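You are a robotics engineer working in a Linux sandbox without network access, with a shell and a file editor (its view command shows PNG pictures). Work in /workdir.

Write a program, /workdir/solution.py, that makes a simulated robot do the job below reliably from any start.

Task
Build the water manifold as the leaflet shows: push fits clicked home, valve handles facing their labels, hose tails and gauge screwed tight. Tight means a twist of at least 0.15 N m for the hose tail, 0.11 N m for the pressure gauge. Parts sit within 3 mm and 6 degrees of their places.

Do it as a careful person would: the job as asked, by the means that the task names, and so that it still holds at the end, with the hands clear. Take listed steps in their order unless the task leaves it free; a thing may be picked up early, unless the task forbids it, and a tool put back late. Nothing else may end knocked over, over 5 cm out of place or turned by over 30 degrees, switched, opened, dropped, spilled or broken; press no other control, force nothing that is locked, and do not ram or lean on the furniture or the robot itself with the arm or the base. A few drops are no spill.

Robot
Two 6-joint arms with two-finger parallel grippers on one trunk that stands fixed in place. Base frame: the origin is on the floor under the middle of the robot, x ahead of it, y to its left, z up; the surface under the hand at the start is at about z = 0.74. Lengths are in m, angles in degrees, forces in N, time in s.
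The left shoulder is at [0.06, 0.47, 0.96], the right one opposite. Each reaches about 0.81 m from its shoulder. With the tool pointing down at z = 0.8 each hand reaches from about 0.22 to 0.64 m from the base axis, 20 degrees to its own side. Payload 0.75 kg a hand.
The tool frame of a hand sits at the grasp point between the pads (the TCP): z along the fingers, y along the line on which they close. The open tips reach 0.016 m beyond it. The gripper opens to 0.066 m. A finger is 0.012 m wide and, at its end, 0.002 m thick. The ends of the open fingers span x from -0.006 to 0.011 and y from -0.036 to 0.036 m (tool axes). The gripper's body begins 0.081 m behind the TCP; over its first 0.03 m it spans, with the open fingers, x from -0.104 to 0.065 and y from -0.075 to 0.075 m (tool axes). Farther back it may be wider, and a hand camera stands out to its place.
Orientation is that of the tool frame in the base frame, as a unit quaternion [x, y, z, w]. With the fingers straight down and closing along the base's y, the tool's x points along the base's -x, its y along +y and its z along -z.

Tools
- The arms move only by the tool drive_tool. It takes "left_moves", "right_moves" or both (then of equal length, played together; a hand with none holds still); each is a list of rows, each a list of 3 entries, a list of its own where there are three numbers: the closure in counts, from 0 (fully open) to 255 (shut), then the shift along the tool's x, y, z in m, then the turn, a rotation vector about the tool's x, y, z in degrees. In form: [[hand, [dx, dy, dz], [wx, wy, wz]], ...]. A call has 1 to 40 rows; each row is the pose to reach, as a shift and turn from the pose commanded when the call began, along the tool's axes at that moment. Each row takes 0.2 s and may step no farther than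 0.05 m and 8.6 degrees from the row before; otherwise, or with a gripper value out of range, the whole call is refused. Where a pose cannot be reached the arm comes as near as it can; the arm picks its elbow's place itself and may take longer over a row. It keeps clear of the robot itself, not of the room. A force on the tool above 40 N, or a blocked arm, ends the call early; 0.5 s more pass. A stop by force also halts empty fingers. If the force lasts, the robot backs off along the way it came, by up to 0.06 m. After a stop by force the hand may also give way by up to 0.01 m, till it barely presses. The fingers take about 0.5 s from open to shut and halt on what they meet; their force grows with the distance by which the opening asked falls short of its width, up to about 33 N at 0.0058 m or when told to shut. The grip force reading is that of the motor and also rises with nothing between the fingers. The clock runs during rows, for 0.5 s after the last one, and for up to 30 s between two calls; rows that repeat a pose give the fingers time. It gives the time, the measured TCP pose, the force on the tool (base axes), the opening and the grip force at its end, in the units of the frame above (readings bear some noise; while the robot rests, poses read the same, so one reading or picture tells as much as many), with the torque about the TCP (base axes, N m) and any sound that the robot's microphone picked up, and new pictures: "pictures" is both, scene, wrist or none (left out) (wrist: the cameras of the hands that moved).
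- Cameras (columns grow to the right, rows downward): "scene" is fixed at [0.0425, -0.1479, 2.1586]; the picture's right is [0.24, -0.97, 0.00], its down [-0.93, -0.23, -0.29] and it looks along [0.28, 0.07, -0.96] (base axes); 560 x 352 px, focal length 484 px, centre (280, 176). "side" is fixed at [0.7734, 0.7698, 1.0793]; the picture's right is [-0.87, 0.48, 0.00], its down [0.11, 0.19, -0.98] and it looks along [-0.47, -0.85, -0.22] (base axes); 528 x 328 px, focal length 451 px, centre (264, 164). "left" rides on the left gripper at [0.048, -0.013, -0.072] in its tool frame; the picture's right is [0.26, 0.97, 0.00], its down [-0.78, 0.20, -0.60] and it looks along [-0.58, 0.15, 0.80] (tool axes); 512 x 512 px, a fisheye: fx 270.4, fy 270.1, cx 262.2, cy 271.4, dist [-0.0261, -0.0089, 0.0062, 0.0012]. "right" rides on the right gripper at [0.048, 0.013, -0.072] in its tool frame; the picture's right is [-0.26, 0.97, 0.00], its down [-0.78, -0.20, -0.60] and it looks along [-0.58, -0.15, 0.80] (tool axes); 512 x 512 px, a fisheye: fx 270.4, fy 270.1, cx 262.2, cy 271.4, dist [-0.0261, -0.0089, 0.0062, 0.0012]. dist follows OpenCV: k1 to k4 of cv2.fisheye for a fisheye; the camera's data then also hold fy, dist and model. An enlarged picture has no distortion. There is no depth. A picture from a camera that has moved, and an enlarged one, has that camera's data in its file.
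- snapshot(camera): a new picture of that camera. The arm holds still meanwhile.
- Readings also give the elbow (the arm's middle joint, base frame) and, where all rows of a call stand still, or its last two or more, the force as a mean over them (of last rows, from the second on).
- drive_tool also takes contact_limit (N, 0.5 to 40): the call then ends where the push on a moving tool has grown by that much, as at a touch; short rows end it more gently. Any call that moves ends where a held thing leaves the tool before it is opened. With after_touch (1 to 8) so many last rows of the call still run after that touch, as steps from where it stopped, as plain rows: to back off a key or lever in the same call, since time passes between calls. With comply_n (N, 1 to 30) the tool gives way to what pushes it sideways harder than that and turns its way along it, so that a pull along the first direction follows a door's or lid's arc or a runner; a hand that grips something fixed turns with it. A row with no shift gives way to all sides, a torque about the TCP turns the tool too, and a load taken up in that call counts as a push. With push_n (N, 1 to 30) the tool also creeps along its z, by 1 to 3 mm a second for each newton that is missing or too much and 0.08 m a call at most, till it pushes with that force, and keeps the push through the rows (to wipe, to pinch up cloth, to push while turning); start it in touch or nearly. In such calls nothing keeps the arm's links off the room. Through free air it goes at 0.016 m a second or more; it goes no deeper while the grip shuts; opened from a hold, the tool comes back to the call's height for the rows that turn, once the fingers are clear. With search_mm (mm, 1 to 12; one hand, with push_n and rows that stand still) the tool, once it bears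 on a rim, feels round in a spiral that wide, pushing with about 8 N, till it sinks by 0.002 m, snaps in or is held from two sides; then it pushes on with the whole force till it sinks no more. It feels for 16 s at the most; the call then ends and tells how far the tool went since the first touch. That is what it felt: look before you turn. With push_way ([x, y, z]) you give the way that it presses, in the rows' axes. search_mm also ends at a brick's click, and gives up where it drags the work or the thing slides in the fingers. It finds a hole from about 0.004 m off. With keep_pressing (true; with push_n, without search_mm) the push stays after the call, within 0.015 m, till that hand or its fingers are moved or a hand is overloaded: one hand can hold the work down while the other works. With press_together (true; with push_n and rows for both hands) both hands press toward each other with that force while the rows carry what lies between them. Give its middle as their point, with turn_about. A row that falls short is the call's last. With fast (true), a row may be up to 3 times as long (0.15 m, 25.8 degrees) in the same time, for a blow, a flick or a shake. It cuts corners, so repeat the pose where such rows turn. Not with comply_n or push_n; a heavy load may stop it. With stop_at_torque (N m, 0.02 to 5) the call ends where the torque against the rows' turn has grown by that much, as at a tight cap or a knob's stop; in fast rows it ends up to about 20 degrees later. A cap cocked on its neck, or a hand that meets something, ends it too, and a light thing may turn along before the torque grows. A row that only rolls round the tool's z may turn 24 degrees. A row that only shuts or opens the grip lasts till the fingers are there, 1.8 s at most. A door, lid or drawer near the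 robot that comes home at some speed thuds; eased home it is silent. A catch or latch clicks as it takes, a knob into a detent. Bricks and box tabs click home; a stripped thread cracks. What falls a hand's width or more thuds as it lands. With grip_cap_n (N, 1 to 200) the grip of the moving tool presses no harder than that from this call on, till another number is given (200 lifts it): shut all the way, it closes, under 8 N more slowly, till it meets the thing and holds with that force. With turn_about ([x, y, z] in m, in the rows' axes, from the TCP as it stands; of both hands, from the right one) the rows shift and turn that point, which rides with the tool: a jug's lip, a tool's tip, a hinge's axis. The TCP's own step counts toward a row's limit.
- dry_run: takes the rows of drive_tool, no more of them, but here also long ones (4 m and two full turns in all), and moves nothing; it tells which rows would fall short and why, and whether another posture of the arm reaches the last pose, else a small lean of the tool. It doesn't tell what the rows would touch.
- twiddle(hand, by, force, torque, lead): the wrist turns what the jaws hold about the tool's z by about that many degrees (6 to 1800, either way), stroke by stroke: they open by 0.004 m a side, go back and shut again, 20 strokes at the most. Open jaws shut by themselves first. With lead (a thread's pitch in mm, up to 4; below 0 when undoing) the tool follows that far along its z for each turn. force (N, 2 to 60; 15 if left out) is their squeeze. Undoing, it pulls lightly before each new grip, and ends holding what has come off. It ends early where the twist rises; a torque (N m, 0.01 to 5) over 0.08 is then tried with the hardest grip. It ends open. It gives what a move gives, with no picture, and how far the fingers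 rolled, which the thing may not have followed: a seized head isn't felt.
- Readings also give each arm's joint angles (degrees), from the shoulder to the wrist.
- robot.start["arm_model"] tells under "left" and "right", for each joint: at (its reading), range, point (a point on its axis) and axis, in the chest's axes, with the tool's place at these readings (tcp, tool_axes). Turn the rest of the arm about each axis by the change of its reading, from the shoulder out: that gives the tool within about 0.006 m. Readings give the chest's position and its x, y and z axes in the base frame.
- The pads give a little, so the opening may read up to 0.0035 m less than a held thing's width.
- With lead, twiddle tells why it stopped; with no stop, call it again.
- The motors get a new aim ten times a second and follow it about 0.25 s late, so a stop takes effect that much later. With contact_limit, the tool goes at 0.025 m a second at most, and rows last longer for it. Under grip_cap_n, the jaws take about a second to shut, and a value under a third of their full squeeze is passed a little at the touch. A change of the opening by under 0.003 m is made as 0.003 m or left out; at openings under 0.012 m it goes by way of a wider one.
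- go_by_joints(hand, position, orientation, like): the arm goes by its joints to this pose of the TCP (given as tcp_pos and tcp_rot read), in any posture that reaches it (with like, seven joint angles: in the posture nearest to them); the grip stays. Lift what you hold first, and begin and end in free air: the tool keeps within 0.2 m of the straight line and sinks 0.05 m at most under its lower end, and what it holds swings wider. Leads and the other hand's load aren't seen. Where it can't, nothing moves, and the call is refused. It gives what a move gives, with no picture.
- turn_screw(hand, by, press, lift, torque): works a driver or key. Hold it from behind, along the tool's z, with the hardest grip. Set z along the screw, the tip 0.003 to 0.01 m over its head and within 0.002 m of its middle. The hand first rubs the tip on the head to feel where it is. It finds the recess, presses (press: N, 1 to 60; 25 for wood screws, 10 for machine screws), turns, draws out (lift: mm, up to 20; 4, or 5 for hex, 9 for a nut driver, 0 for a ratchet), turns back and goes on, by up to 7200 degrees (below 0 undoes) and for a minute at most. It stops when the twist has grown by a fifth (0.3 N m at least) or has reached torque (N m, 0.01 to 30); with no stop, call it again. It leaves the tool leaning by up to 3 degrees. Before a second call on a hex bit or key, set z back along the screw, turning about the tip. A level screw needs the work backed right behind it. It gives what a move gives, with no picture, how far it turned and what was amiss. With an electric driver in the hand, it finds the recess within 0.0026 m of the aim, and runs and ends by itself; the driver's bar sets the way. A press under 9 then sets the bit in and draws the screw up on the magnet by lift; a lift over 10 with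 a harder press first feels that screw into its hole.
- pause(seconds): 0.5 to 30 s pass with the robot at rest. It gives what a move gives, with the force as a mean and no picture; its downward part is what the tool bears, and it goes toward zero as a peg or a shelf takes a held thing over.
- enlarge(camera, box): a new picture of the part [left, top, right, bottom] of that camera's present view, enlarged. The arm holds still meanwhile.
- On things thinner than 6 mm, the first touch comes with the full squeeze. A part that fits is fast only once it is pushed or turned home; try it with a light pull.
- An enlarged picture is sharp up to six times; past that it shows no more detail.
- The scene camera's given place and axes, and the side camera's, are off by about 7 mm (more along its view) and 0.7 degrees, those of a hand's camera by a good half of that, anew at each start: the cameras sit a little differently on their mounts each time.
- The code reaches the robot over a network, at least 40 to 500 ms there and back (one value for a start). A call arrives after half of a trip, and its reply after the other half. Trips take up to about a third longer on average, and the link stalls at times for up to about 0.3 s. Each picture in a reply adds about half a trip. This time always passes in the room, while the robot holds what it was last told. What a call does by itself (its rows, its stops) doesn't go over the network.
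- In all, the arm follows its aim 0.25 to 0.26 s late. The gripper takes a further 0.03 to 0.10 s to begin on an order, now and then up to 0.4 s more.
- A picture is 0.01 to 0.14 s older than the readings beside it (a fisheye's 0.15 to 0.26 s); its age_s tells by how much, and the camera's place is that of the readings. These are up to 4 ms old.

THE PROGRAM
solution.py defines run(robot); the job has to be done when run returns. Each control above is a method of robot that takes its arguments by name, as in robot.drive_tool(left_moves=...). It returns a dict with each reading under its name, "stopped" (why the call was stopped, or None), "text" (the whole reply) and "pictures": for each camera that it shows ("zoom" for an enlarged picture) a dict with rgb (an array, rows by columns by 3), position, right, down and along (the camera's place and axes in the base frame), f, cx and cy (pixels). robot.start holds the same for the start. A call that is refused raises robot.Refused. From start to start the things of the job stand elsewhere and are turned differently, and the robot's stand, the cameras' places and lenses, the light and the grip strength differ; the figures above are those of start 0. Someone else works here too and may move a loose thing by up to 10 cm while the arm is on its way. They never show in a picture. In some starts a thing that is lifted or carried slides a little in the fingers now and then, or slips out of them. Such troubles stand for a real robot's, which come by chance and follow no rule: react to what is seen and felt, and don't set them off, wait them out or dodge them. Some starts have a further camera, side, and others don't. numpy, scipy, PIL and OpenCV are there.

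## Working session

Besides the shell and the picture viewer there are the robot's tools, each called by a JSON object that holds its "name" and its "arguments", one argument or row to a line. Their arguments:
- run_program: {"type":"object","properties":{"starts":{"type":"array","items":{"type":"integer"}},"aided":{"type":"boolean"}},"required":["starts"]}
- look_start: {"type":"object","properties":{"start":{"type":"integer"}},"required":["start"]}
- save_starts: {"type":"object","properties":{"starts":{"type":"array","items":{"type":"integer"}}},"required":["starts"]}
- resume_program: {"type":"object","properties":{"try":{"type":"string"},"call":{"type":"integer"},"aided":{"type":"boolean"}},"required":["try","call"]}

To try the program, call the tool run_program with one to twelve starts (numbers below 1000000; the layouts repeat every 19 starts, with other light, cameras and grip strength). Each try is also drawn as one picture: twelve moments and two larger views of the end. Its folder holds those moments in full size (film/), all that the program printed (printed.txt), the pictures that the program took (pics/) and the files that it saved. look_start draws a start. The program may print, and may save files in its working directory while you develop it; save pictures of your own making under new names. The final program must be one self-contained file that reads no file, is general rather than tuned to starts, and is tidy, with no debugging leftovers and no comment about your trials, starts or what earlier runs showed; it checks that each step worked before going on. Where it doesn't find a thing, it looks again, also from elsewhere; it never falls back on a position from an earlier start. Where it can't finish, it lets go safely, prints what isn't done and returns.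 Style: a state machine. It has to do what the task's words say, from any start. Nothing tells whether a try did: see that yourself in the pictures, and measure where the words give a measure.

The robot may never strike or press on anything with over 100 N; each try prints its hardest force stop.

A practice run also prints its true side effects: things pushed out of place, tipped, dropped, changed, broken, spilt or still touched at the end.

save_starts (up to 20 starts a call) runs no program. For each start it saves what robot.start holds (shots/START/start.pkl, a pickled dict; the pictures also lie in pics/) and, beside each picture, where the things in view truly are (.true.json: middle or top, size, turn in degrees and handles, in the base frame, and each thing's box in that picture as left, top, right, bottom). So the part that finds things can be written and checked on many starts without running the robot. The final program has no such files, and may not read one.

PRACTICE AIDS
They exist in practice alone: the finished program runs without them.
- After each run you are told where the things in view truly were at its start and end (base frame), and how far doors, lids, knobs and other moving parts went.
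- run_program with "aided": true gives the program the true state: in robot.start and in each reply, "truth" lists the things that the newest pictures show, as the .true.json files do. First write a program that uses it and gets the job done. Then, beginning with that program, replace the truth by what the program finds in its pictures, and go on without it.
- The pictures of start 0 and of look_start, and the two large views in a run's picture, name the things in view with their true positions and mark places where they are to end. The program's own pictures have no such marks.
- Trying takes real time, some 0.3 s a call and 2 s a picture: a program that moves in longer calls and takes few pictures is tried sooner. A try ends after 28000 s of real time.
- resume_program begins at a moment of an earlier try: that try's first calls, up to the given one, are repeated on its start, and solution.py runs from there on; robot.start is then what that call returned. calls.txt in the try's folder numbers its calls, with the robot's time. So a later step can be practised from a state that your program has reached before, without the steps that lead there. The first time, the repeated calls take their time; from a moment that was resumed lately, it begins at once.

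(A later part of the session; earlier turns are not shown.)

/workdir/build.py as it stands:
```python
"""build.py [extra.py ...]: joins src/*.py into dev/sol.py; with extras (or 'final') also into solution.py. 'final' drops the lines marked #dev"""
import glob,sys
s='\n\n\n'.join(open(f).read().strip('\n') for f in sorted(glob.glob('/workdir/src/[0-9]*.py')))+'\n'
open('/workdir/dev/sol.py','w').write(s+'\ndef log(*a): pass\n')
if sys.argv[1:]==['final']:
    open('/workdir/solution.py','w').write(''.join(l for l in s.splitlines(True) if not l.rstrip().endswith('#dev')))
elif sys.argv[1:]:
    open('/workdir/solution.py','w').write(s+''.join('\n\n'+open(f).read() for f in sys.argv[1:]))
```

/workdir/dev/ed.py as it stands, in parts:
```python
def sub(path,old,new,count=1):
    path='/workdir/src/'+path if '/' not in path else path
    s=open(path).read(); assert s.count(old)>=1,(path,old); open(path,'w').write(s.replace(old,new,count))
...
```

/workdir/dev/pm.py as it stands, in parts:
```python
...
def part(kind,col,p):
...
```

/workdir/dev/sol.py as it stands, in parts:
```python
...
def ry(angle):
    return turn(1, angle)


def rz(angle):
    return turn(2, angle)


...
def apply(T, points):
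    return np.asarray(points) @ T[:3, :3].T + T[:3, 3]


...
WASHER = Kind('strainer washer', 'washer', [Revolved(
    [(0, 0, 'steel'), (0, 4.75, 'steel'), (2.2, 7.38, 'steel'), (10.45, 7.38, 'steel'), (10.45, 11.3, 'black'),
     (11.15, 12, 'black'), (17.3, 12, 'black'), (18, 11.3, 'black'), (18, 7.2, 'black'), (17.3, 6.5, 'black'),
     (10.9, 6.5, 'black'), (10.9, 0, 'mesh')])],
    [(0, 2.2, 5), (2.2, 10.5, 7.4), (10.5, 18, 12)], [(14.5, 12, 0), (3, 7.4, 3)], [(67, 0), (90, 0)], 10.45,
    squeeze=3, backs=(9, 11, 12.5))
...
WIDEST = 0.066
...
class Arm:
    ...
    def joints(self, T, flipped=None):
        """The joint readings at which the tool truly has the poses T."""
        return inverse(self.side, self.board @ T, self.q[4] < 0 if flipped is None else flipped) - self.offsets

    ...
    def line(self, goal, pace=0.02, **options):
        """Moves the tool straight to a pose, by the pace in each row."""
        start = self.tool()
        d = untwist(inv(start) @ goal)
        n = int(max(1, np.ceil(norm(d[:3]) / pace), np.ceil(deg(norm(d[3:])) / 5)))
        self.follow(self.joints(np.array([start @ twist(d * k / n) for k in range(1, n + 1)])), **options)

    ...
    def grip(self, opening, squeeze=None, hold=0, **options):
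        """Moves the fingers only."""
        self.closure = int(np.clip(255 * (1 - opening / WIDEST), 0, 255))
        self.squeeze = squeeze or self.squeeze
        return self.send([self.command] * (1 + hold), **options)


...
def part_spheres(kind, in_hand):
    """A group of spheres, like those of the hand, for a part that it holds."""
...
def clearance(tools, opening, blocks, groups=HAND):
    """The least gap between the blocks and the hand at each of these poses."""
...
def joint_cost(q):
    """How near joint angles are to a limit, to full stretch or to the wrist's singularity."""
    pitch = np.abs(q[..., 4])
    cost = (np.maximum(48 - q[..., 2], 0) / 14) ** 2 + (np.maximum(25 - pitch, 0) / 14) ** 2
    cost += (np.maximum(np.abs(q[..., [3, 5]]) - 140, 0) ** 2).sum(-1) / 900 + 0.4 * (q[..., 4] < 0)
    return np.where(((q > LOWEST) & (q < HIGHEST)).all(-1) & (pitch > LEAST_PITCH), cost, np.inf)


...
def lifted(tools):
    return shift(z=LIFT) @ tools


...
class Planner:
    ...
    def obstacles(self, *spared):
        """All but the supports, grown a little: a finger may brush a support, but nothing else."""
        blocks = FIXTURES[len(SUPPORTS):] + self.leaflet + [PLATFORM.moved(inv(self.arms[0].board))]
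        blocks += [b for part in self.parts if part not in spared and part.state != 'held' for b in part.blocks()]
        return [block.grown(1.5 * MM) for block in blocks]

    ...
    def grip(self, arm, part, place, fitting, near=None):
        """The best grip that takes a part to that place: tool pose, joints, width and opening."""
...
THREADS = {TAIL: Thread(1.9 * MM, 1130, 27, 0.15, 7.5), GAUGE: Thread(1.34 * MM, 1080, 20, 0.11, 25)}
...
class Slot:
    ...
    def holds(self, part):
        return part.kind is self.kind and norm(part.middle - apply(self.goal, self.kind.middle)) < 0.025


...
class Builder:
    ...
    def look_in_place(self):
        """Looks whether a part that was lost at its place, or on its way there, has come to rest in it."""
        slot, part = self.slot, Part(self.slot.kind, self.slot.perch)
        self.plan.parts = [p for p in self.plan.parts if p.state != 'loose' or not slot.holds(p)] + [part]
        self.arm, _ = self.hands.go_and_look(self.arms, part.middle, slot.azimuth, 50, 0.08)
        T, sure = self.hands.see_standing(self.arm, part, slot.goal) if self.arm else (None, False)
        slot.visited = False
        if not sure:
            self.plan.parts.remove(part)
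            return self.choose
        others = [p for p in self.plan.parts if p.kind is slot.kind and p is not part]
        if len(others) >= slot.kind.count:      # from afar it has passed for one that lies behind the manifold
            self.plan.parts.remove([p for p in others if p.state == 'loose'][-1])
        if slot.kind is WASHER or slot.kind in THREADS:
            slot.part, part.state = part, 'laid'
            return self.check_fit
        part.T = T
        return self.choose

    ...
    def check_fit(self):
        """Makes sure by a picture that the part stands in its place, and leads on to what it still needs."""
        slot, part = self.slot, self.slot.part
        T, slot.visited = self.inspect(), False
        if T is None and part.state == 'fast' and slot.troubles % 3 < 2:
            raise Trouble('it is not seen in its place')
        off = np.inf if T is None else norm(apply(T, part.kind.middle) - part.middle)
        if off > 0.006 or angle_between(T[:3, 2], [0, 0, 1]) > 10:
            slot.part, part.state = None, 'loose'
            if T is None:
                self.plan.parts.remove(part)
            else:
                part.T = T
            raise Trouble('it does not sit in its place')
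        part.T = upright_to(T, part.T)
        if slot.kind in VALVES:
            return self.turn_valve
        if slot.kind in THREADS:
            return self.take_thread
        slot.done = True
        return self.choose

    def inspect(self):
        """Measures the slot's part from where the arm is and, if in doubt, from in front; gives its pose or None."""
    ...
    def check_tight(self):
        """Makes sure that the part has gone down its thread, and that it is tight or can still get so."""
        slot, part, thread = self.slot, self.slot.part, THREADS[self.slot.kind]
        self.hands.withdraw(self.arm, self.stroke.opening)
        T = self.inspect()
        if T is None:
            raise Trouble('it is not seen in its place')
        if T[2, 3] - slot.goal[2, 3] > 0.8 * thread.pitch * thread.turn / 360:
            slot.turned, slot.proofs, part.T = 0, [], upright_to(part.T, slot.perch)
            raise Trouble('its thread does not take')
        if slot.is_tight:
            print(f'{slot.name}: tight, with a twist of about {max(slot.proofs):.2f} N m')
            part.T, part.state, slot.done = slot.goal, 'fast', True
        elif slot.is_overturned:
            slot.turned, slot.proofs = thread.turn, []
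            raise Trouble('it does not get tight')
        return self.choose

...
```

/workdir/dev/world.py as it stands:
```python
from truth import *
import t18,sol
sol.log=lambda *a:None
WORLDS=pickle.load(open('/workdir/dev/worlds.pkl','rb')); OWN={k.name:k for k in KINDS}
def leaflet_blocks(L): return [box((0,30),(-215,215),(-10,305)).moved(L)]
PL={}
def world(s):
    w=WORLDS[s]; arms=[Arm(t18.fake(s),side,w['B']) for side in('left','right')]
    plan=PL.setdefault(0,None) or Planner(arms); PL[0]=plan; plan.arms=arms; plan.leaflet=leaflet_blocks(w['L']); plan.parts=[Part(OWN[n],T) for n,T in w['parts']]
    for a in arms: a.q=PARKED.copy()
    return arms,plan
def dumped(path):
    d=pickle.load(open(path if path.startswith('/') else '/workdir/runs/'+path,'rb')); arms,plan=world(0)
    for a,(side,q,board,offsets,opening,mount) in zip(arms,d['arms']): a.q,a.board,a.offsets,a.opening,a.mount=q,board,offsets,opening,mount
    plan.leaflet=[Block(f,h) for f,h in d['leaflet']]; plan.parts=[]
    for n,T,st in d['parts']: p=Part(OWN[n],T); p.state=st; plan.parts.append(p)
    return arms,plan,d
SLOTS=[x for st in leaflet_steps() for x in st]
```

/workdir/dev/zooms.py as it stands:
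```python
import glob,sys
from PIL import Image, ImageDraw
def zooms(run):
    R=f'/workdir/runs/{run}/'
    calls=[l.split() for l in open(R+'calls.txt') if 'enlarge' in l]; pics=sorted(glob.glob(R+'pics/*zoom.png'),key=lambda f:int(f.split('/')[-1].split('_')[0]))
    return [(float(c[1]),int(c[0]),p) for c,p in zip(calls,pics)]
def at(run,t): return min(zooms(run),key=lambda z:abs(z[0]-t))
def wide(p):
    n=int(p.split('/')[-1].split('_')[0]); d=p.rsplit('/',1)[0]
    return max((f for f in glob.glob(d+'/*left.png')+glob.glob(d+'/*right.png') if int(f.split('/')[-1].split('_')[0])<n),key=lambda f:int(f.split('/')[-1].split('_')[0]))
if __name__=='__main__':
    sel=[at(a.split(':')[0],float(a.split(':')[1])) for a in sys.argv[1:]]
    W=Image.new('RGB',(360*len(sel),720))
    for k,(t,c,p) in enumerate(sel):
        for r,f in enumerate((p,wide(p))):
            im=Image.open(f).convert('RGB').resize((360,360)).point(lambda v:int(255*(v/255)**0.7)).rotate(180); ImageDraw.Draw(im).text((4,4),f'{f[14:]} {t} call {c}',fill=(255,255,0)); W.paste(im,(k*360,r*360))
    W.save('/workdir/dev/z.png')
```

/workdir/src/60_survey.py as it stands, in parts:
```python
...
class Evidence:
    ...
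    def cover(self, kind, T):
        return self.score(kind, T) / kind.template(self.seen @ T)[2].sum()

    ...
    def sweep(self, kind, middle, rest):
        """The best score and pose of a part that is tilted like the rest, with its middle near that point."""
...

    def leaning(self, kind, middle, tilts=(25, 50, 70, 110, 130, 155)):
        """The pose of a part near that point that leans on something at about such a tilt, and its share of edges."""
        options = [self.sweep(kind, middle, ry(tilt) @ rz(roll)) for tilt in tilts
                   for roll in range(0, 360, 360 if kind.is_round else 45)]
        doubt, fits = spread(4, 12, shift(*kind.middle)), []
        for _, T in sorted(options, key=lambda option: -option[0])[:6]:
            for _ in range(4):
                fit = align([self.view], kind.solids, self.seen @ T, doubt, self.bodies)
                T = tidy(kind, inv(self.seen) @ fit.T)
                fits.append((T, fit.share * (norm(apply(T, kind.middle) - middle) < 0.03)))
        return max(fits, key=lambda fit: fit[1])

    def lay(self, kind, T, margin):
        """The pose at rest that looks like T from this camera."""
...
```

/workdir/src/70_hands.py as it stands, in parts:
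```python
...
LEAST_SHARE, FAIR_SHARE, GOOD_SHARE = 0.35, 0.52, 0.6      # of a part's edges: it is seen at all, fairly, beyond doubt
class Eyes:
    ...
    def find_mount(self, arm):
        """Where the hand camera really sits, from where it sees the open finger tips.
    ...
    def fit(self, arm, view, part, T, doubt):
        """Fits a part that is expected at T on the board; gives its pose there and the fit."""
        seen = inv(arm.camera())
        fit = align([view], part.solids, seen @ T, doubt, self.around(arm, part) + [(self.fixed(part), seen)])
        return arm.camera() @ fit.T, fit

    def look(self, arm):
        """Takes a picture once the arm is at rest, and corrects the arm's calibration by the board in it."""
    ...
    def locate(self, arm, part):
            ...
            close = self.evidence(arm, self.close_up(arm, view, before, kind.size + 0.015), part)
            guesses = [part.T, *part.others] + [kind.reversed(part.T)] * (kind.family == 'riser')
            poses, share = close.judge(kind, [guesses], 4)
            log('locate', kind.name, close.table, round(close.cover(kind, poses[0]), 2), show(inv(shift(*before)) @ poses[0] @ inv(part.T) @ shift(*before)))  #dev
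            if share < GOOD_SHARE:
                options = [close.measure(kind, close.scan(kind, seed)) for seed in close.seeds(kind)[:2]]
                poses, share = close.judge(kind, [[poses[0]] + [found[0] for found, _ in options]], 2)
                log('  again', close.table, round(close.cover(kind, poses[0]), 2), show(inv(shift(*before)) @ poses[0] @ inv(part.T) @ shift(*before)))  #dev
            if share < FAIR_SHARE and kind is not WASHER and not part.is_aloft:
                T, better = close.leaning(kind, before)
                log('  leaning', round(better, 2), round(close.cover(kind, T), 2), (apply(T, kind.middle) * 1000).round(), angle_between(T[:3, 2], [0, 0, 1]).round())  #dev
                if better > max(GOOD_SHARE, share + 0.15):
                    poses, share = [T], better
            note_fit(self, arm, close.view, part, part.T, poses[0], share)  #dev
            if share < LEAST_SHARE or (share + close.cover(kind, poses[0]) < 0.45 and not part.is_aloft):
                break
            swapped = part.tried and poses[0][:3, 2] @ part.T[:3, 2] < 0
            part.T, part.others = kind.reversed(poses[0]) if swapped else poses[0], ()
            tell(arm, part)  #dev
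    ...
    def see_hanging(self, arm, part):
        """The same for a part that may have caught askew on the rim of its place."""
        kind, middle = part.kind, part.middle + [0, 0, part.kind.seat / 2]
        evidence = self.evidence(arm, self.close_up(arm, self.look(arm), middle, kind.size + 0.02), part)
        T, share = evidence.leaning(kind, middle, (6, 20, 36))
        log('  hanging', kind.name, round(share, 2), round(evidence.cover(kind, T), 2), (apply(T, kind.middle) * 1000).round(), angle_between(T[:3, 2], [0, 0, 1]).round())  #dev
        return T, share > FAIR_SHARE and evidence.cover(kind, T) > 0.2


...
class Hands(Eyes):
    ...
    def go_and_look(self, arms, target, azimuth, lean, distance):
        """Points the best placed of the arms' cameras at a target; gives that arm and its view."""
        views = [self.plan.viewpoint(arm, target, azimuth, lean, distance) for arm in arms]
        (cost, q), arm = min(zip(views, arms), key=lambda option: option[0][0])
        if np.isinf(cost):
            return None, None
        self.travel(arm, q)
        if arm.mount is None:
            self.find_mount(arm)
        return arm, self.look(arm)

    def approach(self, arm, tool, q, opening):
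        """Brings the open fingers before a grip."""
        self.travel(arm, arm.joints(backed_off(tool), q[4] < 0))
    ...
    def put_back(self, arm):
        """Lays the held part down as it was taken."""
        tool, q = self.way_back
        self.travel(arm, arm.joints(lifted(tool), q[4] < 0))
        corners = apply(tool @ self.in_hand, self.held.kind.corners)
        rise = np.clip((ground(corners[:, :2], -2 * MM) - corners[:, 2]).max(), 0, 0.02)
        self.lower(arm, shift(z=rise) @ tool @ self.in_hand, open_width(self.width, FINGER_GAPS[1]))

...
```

```bash
cd /workdir && cat src/40_arm.py; sed -n 150,246p src/30_models.py
```

```text
# ---------------------------------------------------------------------------------- the arms
SHOULDER = dict(left=(0.06, 0.47, 0.96), right=(0.06, -0.47, 0.96))
UPPER_ARM, FOREARM, HAND_LENGTH = (0.06, 0.0, 0.3), 0.3, 0.1997
LOWEST = np.array([-40, -60, 30, -170, -100, -170])      # joint angles that the program keeps within
HIGHEST = np.array([85, 68, 152, 170, 115, 170])
LEAST_PITCH = 9                                          # the wrist is singular at zero
MOST_ROWS = 40
COMPLIANCE = np.array([0.13, 0.13, 0.11, 0.65, 0.35, 0.65])      # degrees per N m


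def joint_frames(side, q):
    """The frames of the six joints and of the tool, in the base frame."""
    s = -1 if side == 'left' else 1
    q = np.moveaxis(np.asarray(q, float), -1, 0)
    links = (shift(*SHOULDER[side]) @ rz(s * q[0]), ry(q[1]), shift(*UPPER_ARM) @ ry(q[2] - 90),
             shift(FOREARM) @ rx(s * q[3]), ry(q[4]), rx(s * q[5]), shift(HAND_LENGTH) @ ry(90))
    return list(itertools.accumulate(links, np.matmul))


def forward(side, q):
    return joint_frames(side, q)[-1]


def inverse(side, T, flipped=False):
    """The joint angles for tool poses (NaN where out of reach); flipped bends the wrist the other way."""
    s = -1 if side == 'left' else 1
    wrist = T[..., :3, 3] - HAND_LENGTH * T[..., :3, 2] - SHOULDER[side]
    azimuth, out, far = heading(wrist), np.hypot(wrist[..., 0], wrist[..., 1]), norm(wrist, axis=-1)
    upper, offset = norm(UPPER_ARM), deg(np.arctan2(UPPER_ARM[0], UPPER_ARM[2]))
    with np.errstate(invalid='ignore'):
        rise = np.arccos((upper ** 2 + far ** 2 - FOREARM ** 2) / (2 * upper * far))
        bend = np.arccos((far ** 2 - upper ** 2 - FOREARM ** 2) / (2 * upper * FOREARM))
    shoulder, elbow = deg(np.arctan2(out, wrist[..., 2]) - rise) - offset, deg(bend) + offset
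    M = ry(90 - shoulder - elbow) @ rz(-azimuth) @ T @ ry(-90)
    way = np.where(flipped, -1, 1)
    return np.stack([s * azimuth, shoulder, elbow, s * deg(np.arctan2(way * M[..., 1, 0], -way * M[..., 2, 0])),
                     way * deg(np.arccos(np.clip(M[..., 0, 0], -1, 1))),
                     s * deg(np.arctan2(way * M[..., 0, 1], way * M[..., 0, 2]))], -1)


def jacobian(side, q, point=None):
    """How a point of the hand (the TCP if none) moves and turns with each joint, per radian."""
    s = -1 if side == 'left' else 1
    frames = np.array(joint_frames(side, q))
    axes = frames[np.arange(6), :3, [2, 1, 1, 0, 1, 0]] * np.array([s, 1, 1, s, 1, s])[:, None]
    point = frames[6, :3, 3] if point is None else point
    return np.hstack([np.cross(axes, point - frames[:6, :3, 3]), axes]).T


def gravity_torques(side, q):
    frames = joint_frames(side, q)
    shoulder, elbow, wrist = (frames[k][:3, 3] for k in (0, 2, 3))
    masses = ((0.8, (shoulder + elbow) / 2, 2), (0.75, (elbow + wrist) / 2, 3),
              (1.0, wrist + 0.08 * frames[6][:3, 2], 6))
    return sum(-9.81 * kg * jacobian(side, q, at)[2] * (np.arange(6) < joints) for kg, at, joints in masses)


class Trouble(Exception):
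    """A step did not go as planned; the state machine recovers from it."""


class Arm:
    """One arm: its calibration against the board, and moves that make up for sag and friction."""

    def __init__(self, robot, side, board):
        self.robot, self.side = robot, side
        self.board = board                  # the board's pose, as this arm finds it
        self.offsets = np.zeros(6)          # true joint angles less the readings
        self.cov = np.diag(np.r_[rad([1.5, 1.5, 1.5, 2.5, 2.5, 4]), 0.02, 0.02, 0.004, rad([0.1, 0.1, 0.8])] ** 2)
        self.mount = None                   # the tool's pose in the hand camera's frame
        self.tint = None                    # that camera's colour cast
        self.bias = np.zeros(6)             # the lag of each joint that the model of sag and friction misses
        self.closure, self.squeeze, self.heard = 0, 200, ''
        self.take(robot.start)
        self.at_rest()

    def at_rest(self):
        """Takes the motors' command to be what holds the arm where it is, as it is after any stop."""
        self.way = np.zeros(6)
        self.command = self.q + self.lead(self.q, self.way)

    def take(self, reply):
        """Notes the readings of a reply. The tool's pose reads finer than the joints, so both are used."""
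        side = self.side
        q = np.delete(np.array(reply[side + '_joint angles'], float), 2)
        T = forward(side, q)
        turned = Rotation.from_quat(reply[side + '_tcp_rot']) * Rotation.from_matrix(T[:3, :3].T)
        weight = 1 / np.array([1e-4] * 3 + [6e-4] * 3)
        A = jacobian(side, q) * weight[:, None]
        miss = np.r_[reply[side + '_tcp_pos'] - T[:3, 3], turned.as_rotvec()] * weight
        self.q = q + deg(np.linalg.solve(A.T @ A + np.eye(6) / rad(0.035) ** 2, A.T @ miss))
        self.opening = reply[side + '_opening']
        back = self.board[:3, :3].T
        self.force = back @ reply.get(side + '_mean force', reply[side + '_ft_force'])
        self.torque = back @ reply[side + '_ft_torque']
        self.reply = reply
        self.heard += ' '.join(re.findall('^heard:.*', reply['text'], re.MULTILINE))
        return reply

    def tool(self, q=None):
        """The tool's true pose on the board."""
        return inv(self.board) @ forward(self.side, (self.q if q is None else q) + self.offsets)

    def camera(self):
        return self.tool() @ inv(self.mount)

    def joints(self, T, flipped=None):
        """The joint readings at which the tool truly has the poses T."""
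        return inverse(self.side, self.board @ T, self.q[4] < 0 if flipped is None else flipped) - self.offsets

    def sight(self):
        """How the board would seem to move with each error of the calibration."""
        J = jacobian(self.side, self.q + self.offsets, np.zeros(3))
        return np.hstack([-adjoint(inv(self.board)) @ J, np.eye(6)])

    def slack(self):
        """What the calibration cannot explain, as a motion of the board."""
        return spread(0.5, 0.25, self.tool() @ shift(z=-0.1))

    def board_doubt(self):
        H = self.sight()
        return H @ self.cov @ H.T + self.slack()

    def calibrate(self, fit):
        """Learns from a fit of the board in this arm's camera."""
        H = self.sight()
        gain = self.cov @ H.T @ np.linalg.inv(self.board_doubt() + fit.cov)
        step = gain @ untwist(self.camera() @ fit.T)
        self.offsets = self.offsets + deg(step[:6])
        self.board = self.board @ twist(step[6:])
        self.cov = self.cov - gain @ H @ self.cov
        self.cov[6:, 6:] += spread([0.25, 0.25, 0], [0, 0, 0.04])      # the board is loose

    def lead(self, q, way, wrench=None):
        """How far the command must run ahead of joints that move that way, with that wrench on the work."""
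        torque = gravity_torques(self.side, q)
        if wrench is not None:
            R = self.board[:3, :3]
            torque = torque - jacobian(self.side, q).T @ np.r_[R @ wrench[:3], R @ wrench[3:]]
        friction = np.array([0.1, 0.2, 0.33, 0.24, 0.22, 0.24]) + [0, 0.075, 0, 0, 0, 0] * np.abs(torque)
        return self.bias + [0, -0.15, 0, 0, -0.07, 0] - COMPLIANCE * torque + way * friction

    def go(self, q, splits=3):
        """Goes by the joints, in free air; where the robot finds no such way, in shorter legs."""
        way = np.clip(self.way + (q - self.q) / 0.05, -1, 1)
        command = q + self.lead(q, way) - self.bias / 2
        aim = forward(self.side, command)
        try:
            self.take(self.robot.go_by_joints(
                hand=self.side, position=aim[:3, 3].tolist(), like=np.insert(command, 2, 0).tolist(),
                orientation=Rotation.from_matrix(aim[:3, :3]).as_quat().tolist()))
            self.command, self.way, self.bias = command, way, self.bias / 2
        except self.robot.Refused as refusal:
            log('REFUSED', splits, self.side, self.q.round(), q.round(), refusal)  #dev
            if splits:
                stops = self.q + np.outer((0.5, 0.35, 0.65), q - self.q)
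                self.go(max(stops, key=lambda stop: min(abs(stop[4]), LEAST_PITCH)), splits - 1)
                self.go(q, splits - 1)
            elif q[4] * self.q[4] > 0:
                self.follow([q])
        self.check_arrival(q)

    def glide(self, q):
        """Goes the same way gently, in rows; these cannot pass a straight wrist."""
        n = int(np.ceil((np.abs(q - self.q) / [3, 3, 3, 6, 6, 6]).max()))
        path = np.linspace(self.q, q, n + 1)[1:]
        straight = np.flatnonzero(np.abs(path[:-1, 4]) < LEAST_PITCH)
        if len(straight):
            self.follow(path[:straight[0]])
            self.go(path[straight[-1] + 1])
            path = path[straight[-1] + 2:]
        self.follow(path)
        self.check_arrival(q)

    def check_arrival(self, q):
        if self.reply['stopped'] or np.abs(self.q - q).max() > 5:
            self.at_rest()
            raise Trouble(f'the {self.side} arm did not get where it was sent')

    def send(self, commands, **options):
        """Plays joint commands as rows of drive_tool, with more rows between those too far apart."""
        steps = []
        for before, command in zip([self.command] + list(commands), commands):
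            poses = forward(self.side, np.linspace(before, command, 9))
            d = np.array([untwist(T) for T in inv(poses[:-1]) @ poses[1:]]) * 8
            n = 1 + int(max(norm(d[:, :3], axis=1).max() / 0.04, deg(norm(d[:, 3:], axis=1)).max() / 7.5))
            steps += list(np.linspace(before, command, n + 1)[1:])
        pictures = options.pop('pictures', 'none')
        while steps:
            moves = [untwist(T) for T in inv(forward(self.side, self.command)) @ forward(self.side, steps[:MOST_ROWS])]
            moves = list(itertools.takewhile(lambda d: norm(d[3:]) < rad(150), moves))
            rows = [[self.closure, d[:3].tolist(), deg(d[3:]).tolist()] for d in moves]
            try:
                self.take(self.robot.drive_tool(**{self.side + '_moves': rows}, **options, grip_cap_n=self.squeeze,
                                                pictures=pictures if len(rows) == len(steps) else 'none'))
            except self.robot.Refused as refusal:
                raise Trouble(f'the {self.side} arm refused a move: {refusal}')
            self.command, steps = steps[len(rows) - 1], steps[len(rows):]
            if self.reply['stopped']:
                self.at_rest()
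                break
        return self.reply

    def follow(self, path, hold=0, wrench=None, joints=6, **options):
        """Follows joint angles, one row each; only so many joints from the shoulder get a new command.

        With a wrench it works against something, and a stop is no trouble."""
        if not len(path):
            return
        if not np.isfinite(path).all():
            raise Trouble(f'the {self.side} arm cannot reach there')
        commands, before, start = [], self.q, self.q
        for q in path:
            self.way = np.clip(self.way + (q - before) / 0.04, -1, 1)
            commands.append(np.where(np.arange(6) < joints, q + self.lead(q, self.way, wrench), self.command))
            before = q
        stopped = self.send(commands + commands[-1:] * hold, **options)['stopped']
        if wrench is None:
            if stopped:
                raise Trouble(f'the {self.side} arm was {stopped}')
            asked = (np.abs(self.way) > 0.9) & (np.abs(path[-1] - start) > 0.04) & (np.arange(6) < joints)
            gain = np.array([0.6, 0.6, 0.6, 0.15, 0.5, 0.15])
            self.bias += asked * gain * np.clip(path[-1] - self.q, -0.4, 0.4)

    def line(self, goal, pace=0.02, **options):
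        """Moves the tool straight to a pose, by the pace in each row."""
        start = self.tool()
        d = untwist(inv(start) @ goal)
        n = int(max(1, np.ceil(norm(d[:3]) / pace), np.ceil(deg(norm(d[3:])) / 5)))
        self.follow(self.joints(np.array([start @ twist(d * k / n) for k in range(1, n + 1)])), **options)

    def settle(self, point, goal, within=0.6 * MM, tries=4):
        """Brings a point of the hand (tool frame) to the goal, with the large joints alone."""
        for _ in range(tries):
            here = apply(self.tool(), point)
            if norm((goal - here) * [1, 1, 0.6]) < within:
                break
            J = jacobian(self.side, self.q + self.offsets, apply(self.board, here))[:3, :3]
            step = deg(np.linalg.solve(J, self.board[:3, :3] @ (goal - here)))
            self.follow([self.q + np.r_[step, 0, 0, 0]], joints=3)
        return goal - apply(self.tool(), point)

    def grip(self, opening, squeeze=None, hold=0, **options):
        """Moves the fingers only."""
        self.closure = int(np.clip(255 * (1 - opening / WIDEST), 0, 255))
        self.squeeze = squeeze or self.squeeze
        return self.send([self.command] * (1 + hold), **options)


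    [(0, 0, 'blue'), (0, 11.5, 'blue'), (1, 12.45, 'blue'), (18.5, 12.45, 'blue'), (18.5, 16.65, 'blue'),
     (43.5, 16.65, 'blue'), (44.3, 15.9, 'blue'), (44.3, 10.4, 'blue'), (44.3, 6.25, 'brass'), (32, 6.25, 'black'),
     (32, 0, 'blue')])],
    [(0, 18.5, 12.5), (18.5, 44.3, 16.7)], [(33, 16.7, 0), (27, 16.7, 0.1), (9, 12.5, 1)], [(90, 0)], 18)
WASHER = Kind('strainer washer', 'washer', [Revolved(
    [(0, 0, 'steel'), (0, 4.75, 'steel'), (2.2, 7.38, 'steel'), (10.45, 7.38, 'steel'), (10.45, 11.3, 'black'),
     (11.15, 12, 'black'), (17.3, 12, 'black'), (18, 11.3, 'black'), (18, 7.2, 'black'), (17.3, 6.5, 'black'),
     (10.9, 6.5, 'black'), (10.9, 0, 'mesh')])],
    [(0, 2.2, 5), (2.2, 10.5, 7.4), (10.5, 18, 12)], [(14.5, 12, 0), (3, 7.4, 3)], [(67, 0), (90, 0)], 10.45,
    squeeze=3, backs=(9, 11, 12.5))
WEDGED = [rz(azimuth + 20 * k) @ shift(MM, 0, 14.5 * MM) @ ry(tilt) @ shift(*-WASHER.middle)
          for k, tilt in enumerate((28, 46)) for azimuth in range(0, 360, 40)]      # caught askew over its seat
TAIL = Kind('hose tail', 'tail', [Revolved(
    [(15.2, 0, 'shade'), (15.2, 13.45, 'shade'), (0, 13.45, 'shade'), (0, 16.8, 'grey'), (1.2, 18.2, 'grey'),
     (17.8, 18.2, 'grey'), (19.1, 17.2, 'grey'), (19.1, 6.4, 'grey'), (26.3, 6.4, 'grey'), (26.3, 7.6, 'grey'),
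     (33.2, 6.25, 'grey'), (33.2, 7.6, 'grey'), (40.2, 6.25, 'grey'), (40.2, 7.6, 'grey'), (46.9, 6.25, 'grey'),
     (46.9, 4.8, 'grey'), (35, 4.8, 'shade'), (35, 0, 'shade')])],
    [(0, 19, 18.2), (19, 44, 7.6), (44, 47, 6.3)], [(10, 18, 0), (33, 7.5, 0.8)], [(111, 0)], 16.1)
GAUGE = Kind('pressure gauge', 'gauge', [Revolved(
    [(0, 0, 'brass'), (0, 5, 'brass'), (1, 6, 'brass'), (9.6, 6, 'brass'), (9.6, 8.7, 'brass'), (16, 8.7, 'brass'),
     (16, 19.5, 'black'), (17.5, 21, 'black'), (34.5, 21, 'black'), (36.3, 19.2, 'black'), (36.3, 0, 'white')])],
    [(0, 9.6, 6), (9.6, 16, 9.5), (16, 36.3, 21)], [(27, 21, 0)], [(90, 0), (47, 0)], 8)
KINDS = RISERS + [ADAPTOR] + VALVES + [WASHER, TAIL, GAUGE]


# ---------------------------------------------------------------------------------- the hand
WIDEST = 0.066
FINGER = ((15, (-1.1, 9), 0, 1), (-35, (-18.6, 19), 4.7, 18.2),      # z, x range, inner face, thickness
          (-50, (-24, 29), 6.1, 24), (-81, (-24, 29), 6.1, 24))


def finger_solids(opening, sections=FINGER, grow=1.0):
    y = opening / MM / 2
    return [Convex([(x + np.sign(x - 4) * grow, side * (y + face), z + grow) for z, xs, inner, thick in sections
                    for x in xs for face in (inner - grow, inner + thick + grow)], 'finger') for side in (-1, 1)]


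def hand_spheres():
    """Groups of spheres (x, y, z, r, jaw) that cover the hand; those with a jaw ride with that finger."""
    def row(a, b, n):
        return list(np.linspace(a, b, n))
    groups = []
    for s in (-1, 1):
        groups.append([p for x0, x1 in ((-5, -5), (2.5, 3), (10, 11)) for p in
                       row((x0, s, 15, 1, s), (x1, 5 * s, -4, 4.5, s), 5)])
        groups.append([p for x0, x1 in ((-6, -16), (3, 2), (11, 21)) for p in
                       row((x0, 7.5 * s, -11, 7, s), (x1, 17 * s, -45, 13, s), 4)]
                      + [(x, 18 * s, -66, 16, s) for x in (-11, 13)])
        groups.append([(x, s * y, -94, 21, 0) for x in (-15, 12) for y in (12, 37, 62)])
    groups.append([(54, y, -76, 15, 0) for y in (-13, 13)] + [(36, 0, -84, 14, 0)])
    groups.append([(x, y, z, 21, 0) for x, z in ((-100, -111), (-75, -122)) for y in (-11, 11)]
                  + [(-45, 0, -128, 22, 0)])
    groups.append([(-5, 0, -122, 32, 0), (0, 0, -160, 46, 0), (0, 0, -200, 46, 0)])
    return [np.array(group, float) * [MM, MM, MM, MM, 1] for group in groups]


def finger_faces():
    """Groups of points on the inner faces of the fingers, which come nearest to what they grip."""
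    (z0, xs0, inner0, _), (z1, xs1, inner1, _) = FINGER[:2]
    rows = np.linspace((z0, inner0, *xs0), (z1, inner1, *xs1), 12)
    return [np.array([(x * MM, s * inner * MM, z * MM, 0, s) for z, inner, *xs in rows for x in np.linspace(*xs, 4)])
            for s in (-1, 1)]


HAND, FACES = hand_spheres(), finger_faces()


def tidy(kind, T):
    """The same pose, with a round part turned about its axis so that its y is level."""
    if not kind.is_round:
        return T
    tilt = angle_between(T[:3, 2], [0, 0, 1])
    return shift(*T[:3, 3]) @ rz(heading(T[:3, 2])) @ ry(tilt) @ rz(-heading(T[:3, 2]) * (tilt < 20))


def at_rest(kind, T, margin):
    """The pose in which a part that is let down as at T comes to rest, with its middle over the same point."""
    x, y, _ = apply(T, kind.middle)
    turned = pose(T[:3, :3], (0, 0, 0))
    tilts = np.array([rx(a) @ ry(b) for a in (0, -2, 2) for b in (0, -2, 2)])
    for _ in range(14):
        trials = (tilts @ turned)[:, :3, :3]
        points = np.einsum('nij,kj->nki', trials, kind.corners - kind.middle)
        heights = (ground(points[..., :2] + [x, y], margin) - points[..., 2]).max(1)
        k = (heights + 0.12 * MM * norm(tilts[:, :2, 2], axis=1) / rad(2)).argmin()
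        turned = tilts[k] @ turned
        if k == 0:
            break
    return shift(x, y, heights[k]) @ turned @ shift(*-kind.middle)


def upright_to(T, place):
    """The place, turned about its axis to be as near to T as it can."""
    turned = (inv(place) @ T)[:2, :2]
    return place @ rz(deg(np.arctan2(turned[1, 0] - turned[0, 1], turned[0, 0] + turned[1, 1])))
```

```bash
cd /workdir && cat dev/ed.py && cat > /tmp/e1.py <<'EOF'
from ed import *
sub(S, '''    def leaning(self, kind, middle, tilts=(25, 50, 70, 110, 130, 155)):
        """The pose of a part near that point that leans on something at about such a tilt, and its share of edges."""
        options = [self.sweep(kind, middle, ry(tilt) @ rz(roll)) for tilt in tilts
''', '''    def leaning(self, kind, middle, aloft):
        """The pose of a part near that point that leans on something or hangs aloft, and its share of edges."""
        tilts = (6, 20, 36) if aloft else (25, 50, 70, 110, 130, 155)
        options = [self.sweep(kind, middle, ry(tilt) @ rz(roll)) for tilt in tilts
''')
sub(S, '''        return max(fits, key=lambda fit: fit[1])

    def lay''', '''        return max(fits, key=lambda fit: fit[1] + self.cover(kind, fit[0]) * (fit[1] > 0))

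    def lay''')
sub(H, '''            if share < FAIR_SHARE and kind is not WASHER and not part.is_aloft:
                T, better = close.leaning(kind, before)
''', '''            if share < FAIR_SHARE and kind is not WASHER:
                T, better = close.leaning(kind, before, part.is_aloft)
''')
sub(H, "evidence.leaning(kind, middle, (6, 20, 36))", "evidence.leaning(kind, middle, True)")
sub(H, '''            self.find_mount(arm)
        return arm, self.look(arm)
''', '''            self.find_mount(arm)
        elif arm.opening < WIDEST / 2:      # the fingers would hide the target
            arm.grip(WIDEST, 200, hold=1, pictures='wrist')
        return arm, self.look(arm)
''')
sub(H, '''        """Lays the held part down as it was taken."""
        tool, q = self.way_back
''', '''        """Lifts the held part off whatever it may have caught on, and lays it down as it was taken."""
        (tool, q), above = self.way_back, lifted(arm.tool())
        gap = clearance(arm.tool()[None], 0, self.plan.obstacles(), [part_spheres(self.held.kind, self.in_hand)])[0]
        if gap < 0.02 and np.isfinite(joint_cost(arm.joints(above))):
            arm.line(above, pace=0.005)
''')
sub(B, "apply(self.goal, self.kind.middle)) < 0.025", "apply(self.goal, self.kind.middle)) < 0.04")
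sub(B, '''if self.arm else (None, False)
        slot.visited = False
        if not sure:
''', '''if self.arm else (None, False)
        stands, slot.visited = sure, False
        if self.arm and not stands and slot.kind is not WASHER:
            T, sure = self.hands.see_hanging(self.arm, part)
        if not sure:
''')
sub(B, "        if slot.kind is WASHER or slot.kind in THREADS:\n            slot.part, part.state = part, 'laid'", "        if stands and (slot.kind is WASHER or slot.kind in THREADS):\n            slot.part, part.state = part, 'laid'")
sub(B, "        T, slot.visited = self.inspect(), False\n", "        T = self.inspect()\n        slot.visited = T is None\n")
EOF
PYTHONPATH=dev python /tmp/e1.py && python build.py && cd dev && OMP_NUM_THREADS=1 timeout 200 python t84.py pos; grep -c . /tmp/neg1.txt; grep -c True /tmp/neg1.txt; sort -k1,1 /tmp/neg1.txt | awk '{print}' | grep -E "0\.[4-9][0-9]* " | head -20
```

```text
def sub(path,old,new,count=1):
    path='/workdir/src/'+path if '/' not in path else path
    s=open(path).read(); assert s.count(old)>=1,(path,old); open(path,'w').write(s.replace(old,new,count))
def between(path,a,b,new):
    path='/workdir/src/'+path if '/' not in path else path
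    s=open(path).read(); i=s.index(a); j=s.index(b,i) if b else len(s); open(path,'w').write(s[:i]+new+s[j:])
G,SH,F,M,A,P,S,H,B='00_geometry.py 10_shapes.py 20_fitting.py 30_models.py 40_arm.py 50_planning.py 60_survey.py 70_hands.py 80_builder.py'.split()
046_start8040   hanging blue valve 0.75 0.42 [  5.  58. 158.] 31.0 True 1.7s
046_start8043   hanging yellow valve 0.82 0.43 [ 16. -24. 174.] 35.0 True 1.5s
046_start8046   hanging yellow valve 0.73 0.4 [ 13. -44. 178.] 2.0 True 3.1s
046_start8049   hanging yellow valve 0.8 0.28 [  7. -41. 178.] 11.0 True 2.5s
046_start8055   hanging yellow valve 0.82 0.51 [ 27. -40. 175.] 29.0 True 1.9s
66
0
044_start8020   hanging blue riser 0.22 -0.58 [ 20.  54. 104.] 110.0 False 0.9s
044_start8020   hanging blue riser 0.23 -0.57 [25. 40. 85.] 3.0 False 1.2s
044_start8020   hanging blue riser 0.27 -0.58 [ -5.  54. 100.] 4.0 False 1.0s
044_start8020   hanging blue valve 0.26 -0.68 [ -4.  27. 159.] 46.0 False 1.9s
044_start8020   hanging blue valve 0.27 -0.56 [  8.  64. 151.] 50.0 False 1.7s
044_start8020   hanging blue valve 0.29 -0.7 [  3.  53. 155.] 3.0 False 2.1s
044_start8020   hanging gauge adaptor 0.14 -0.99 [   9. -120.   68.] 58.0 False 0.9s
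044_start8020   hanging gauge adaptor 0.15 -0.67 [  26. -110.   95.] 25.0 False 1.1s
044_start8020   hanging gauge adaptor 0.26 -0.93 [  23. -105.   87.] 19.0 False 0.8s
044_start8020   hanging hose tail 0.44 -0.12 [  6. 120. 187.] 33.0 False 0.9s
044_start8020   hanging pressure gauge 0.17 -0.65 [   4. -123.  126.] 28.0 False 1.4s
044_start8020   hanging pressure gauge 0.51 -0.55 [  16. -115.  125.] 18.0 False 1.1s
044_start8020   hanging pressure gauge 0.64 -0.43 [  10. -122.  125.] 4.0 False 1.1s
044_start8020   hanging red riser 0.22 -0.67 [  2. 108.  94.] 7.0 False 1.1s
044_start8020   hanging red valve 0.28 -0.62 [ -7. 119. 127.] 36.0 False 1.5s
044_start8020   hanging red valve 0.29 -0.59 [  5. 149. 139.] 52.0 False 1.7s
044_start8020   hanging red valve 0.33 -0.44 [ 30. 106. 143.] 32.0 False 1.9s
044_start8020   hanging yellow riser 0.22 -0.76 [ 11. -14. 111.] 10.0 False 1.0s
044_start8020   hanging yellow riser 0.24 -0.65 [ 11. -52. 110.] 23.0 False 1.0s
044_start8020   hanging yellow riser 0.25 -0.47 [ -5. -38.  95.] 4.0 False 1.0s
```

```bash
cd /workdir && pkill -f t84.py; python build.py dev/log.py dev/inject.py && python -c "import ast;ast.parse(open('solution.py').read())"
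```

```text
(no output)
```

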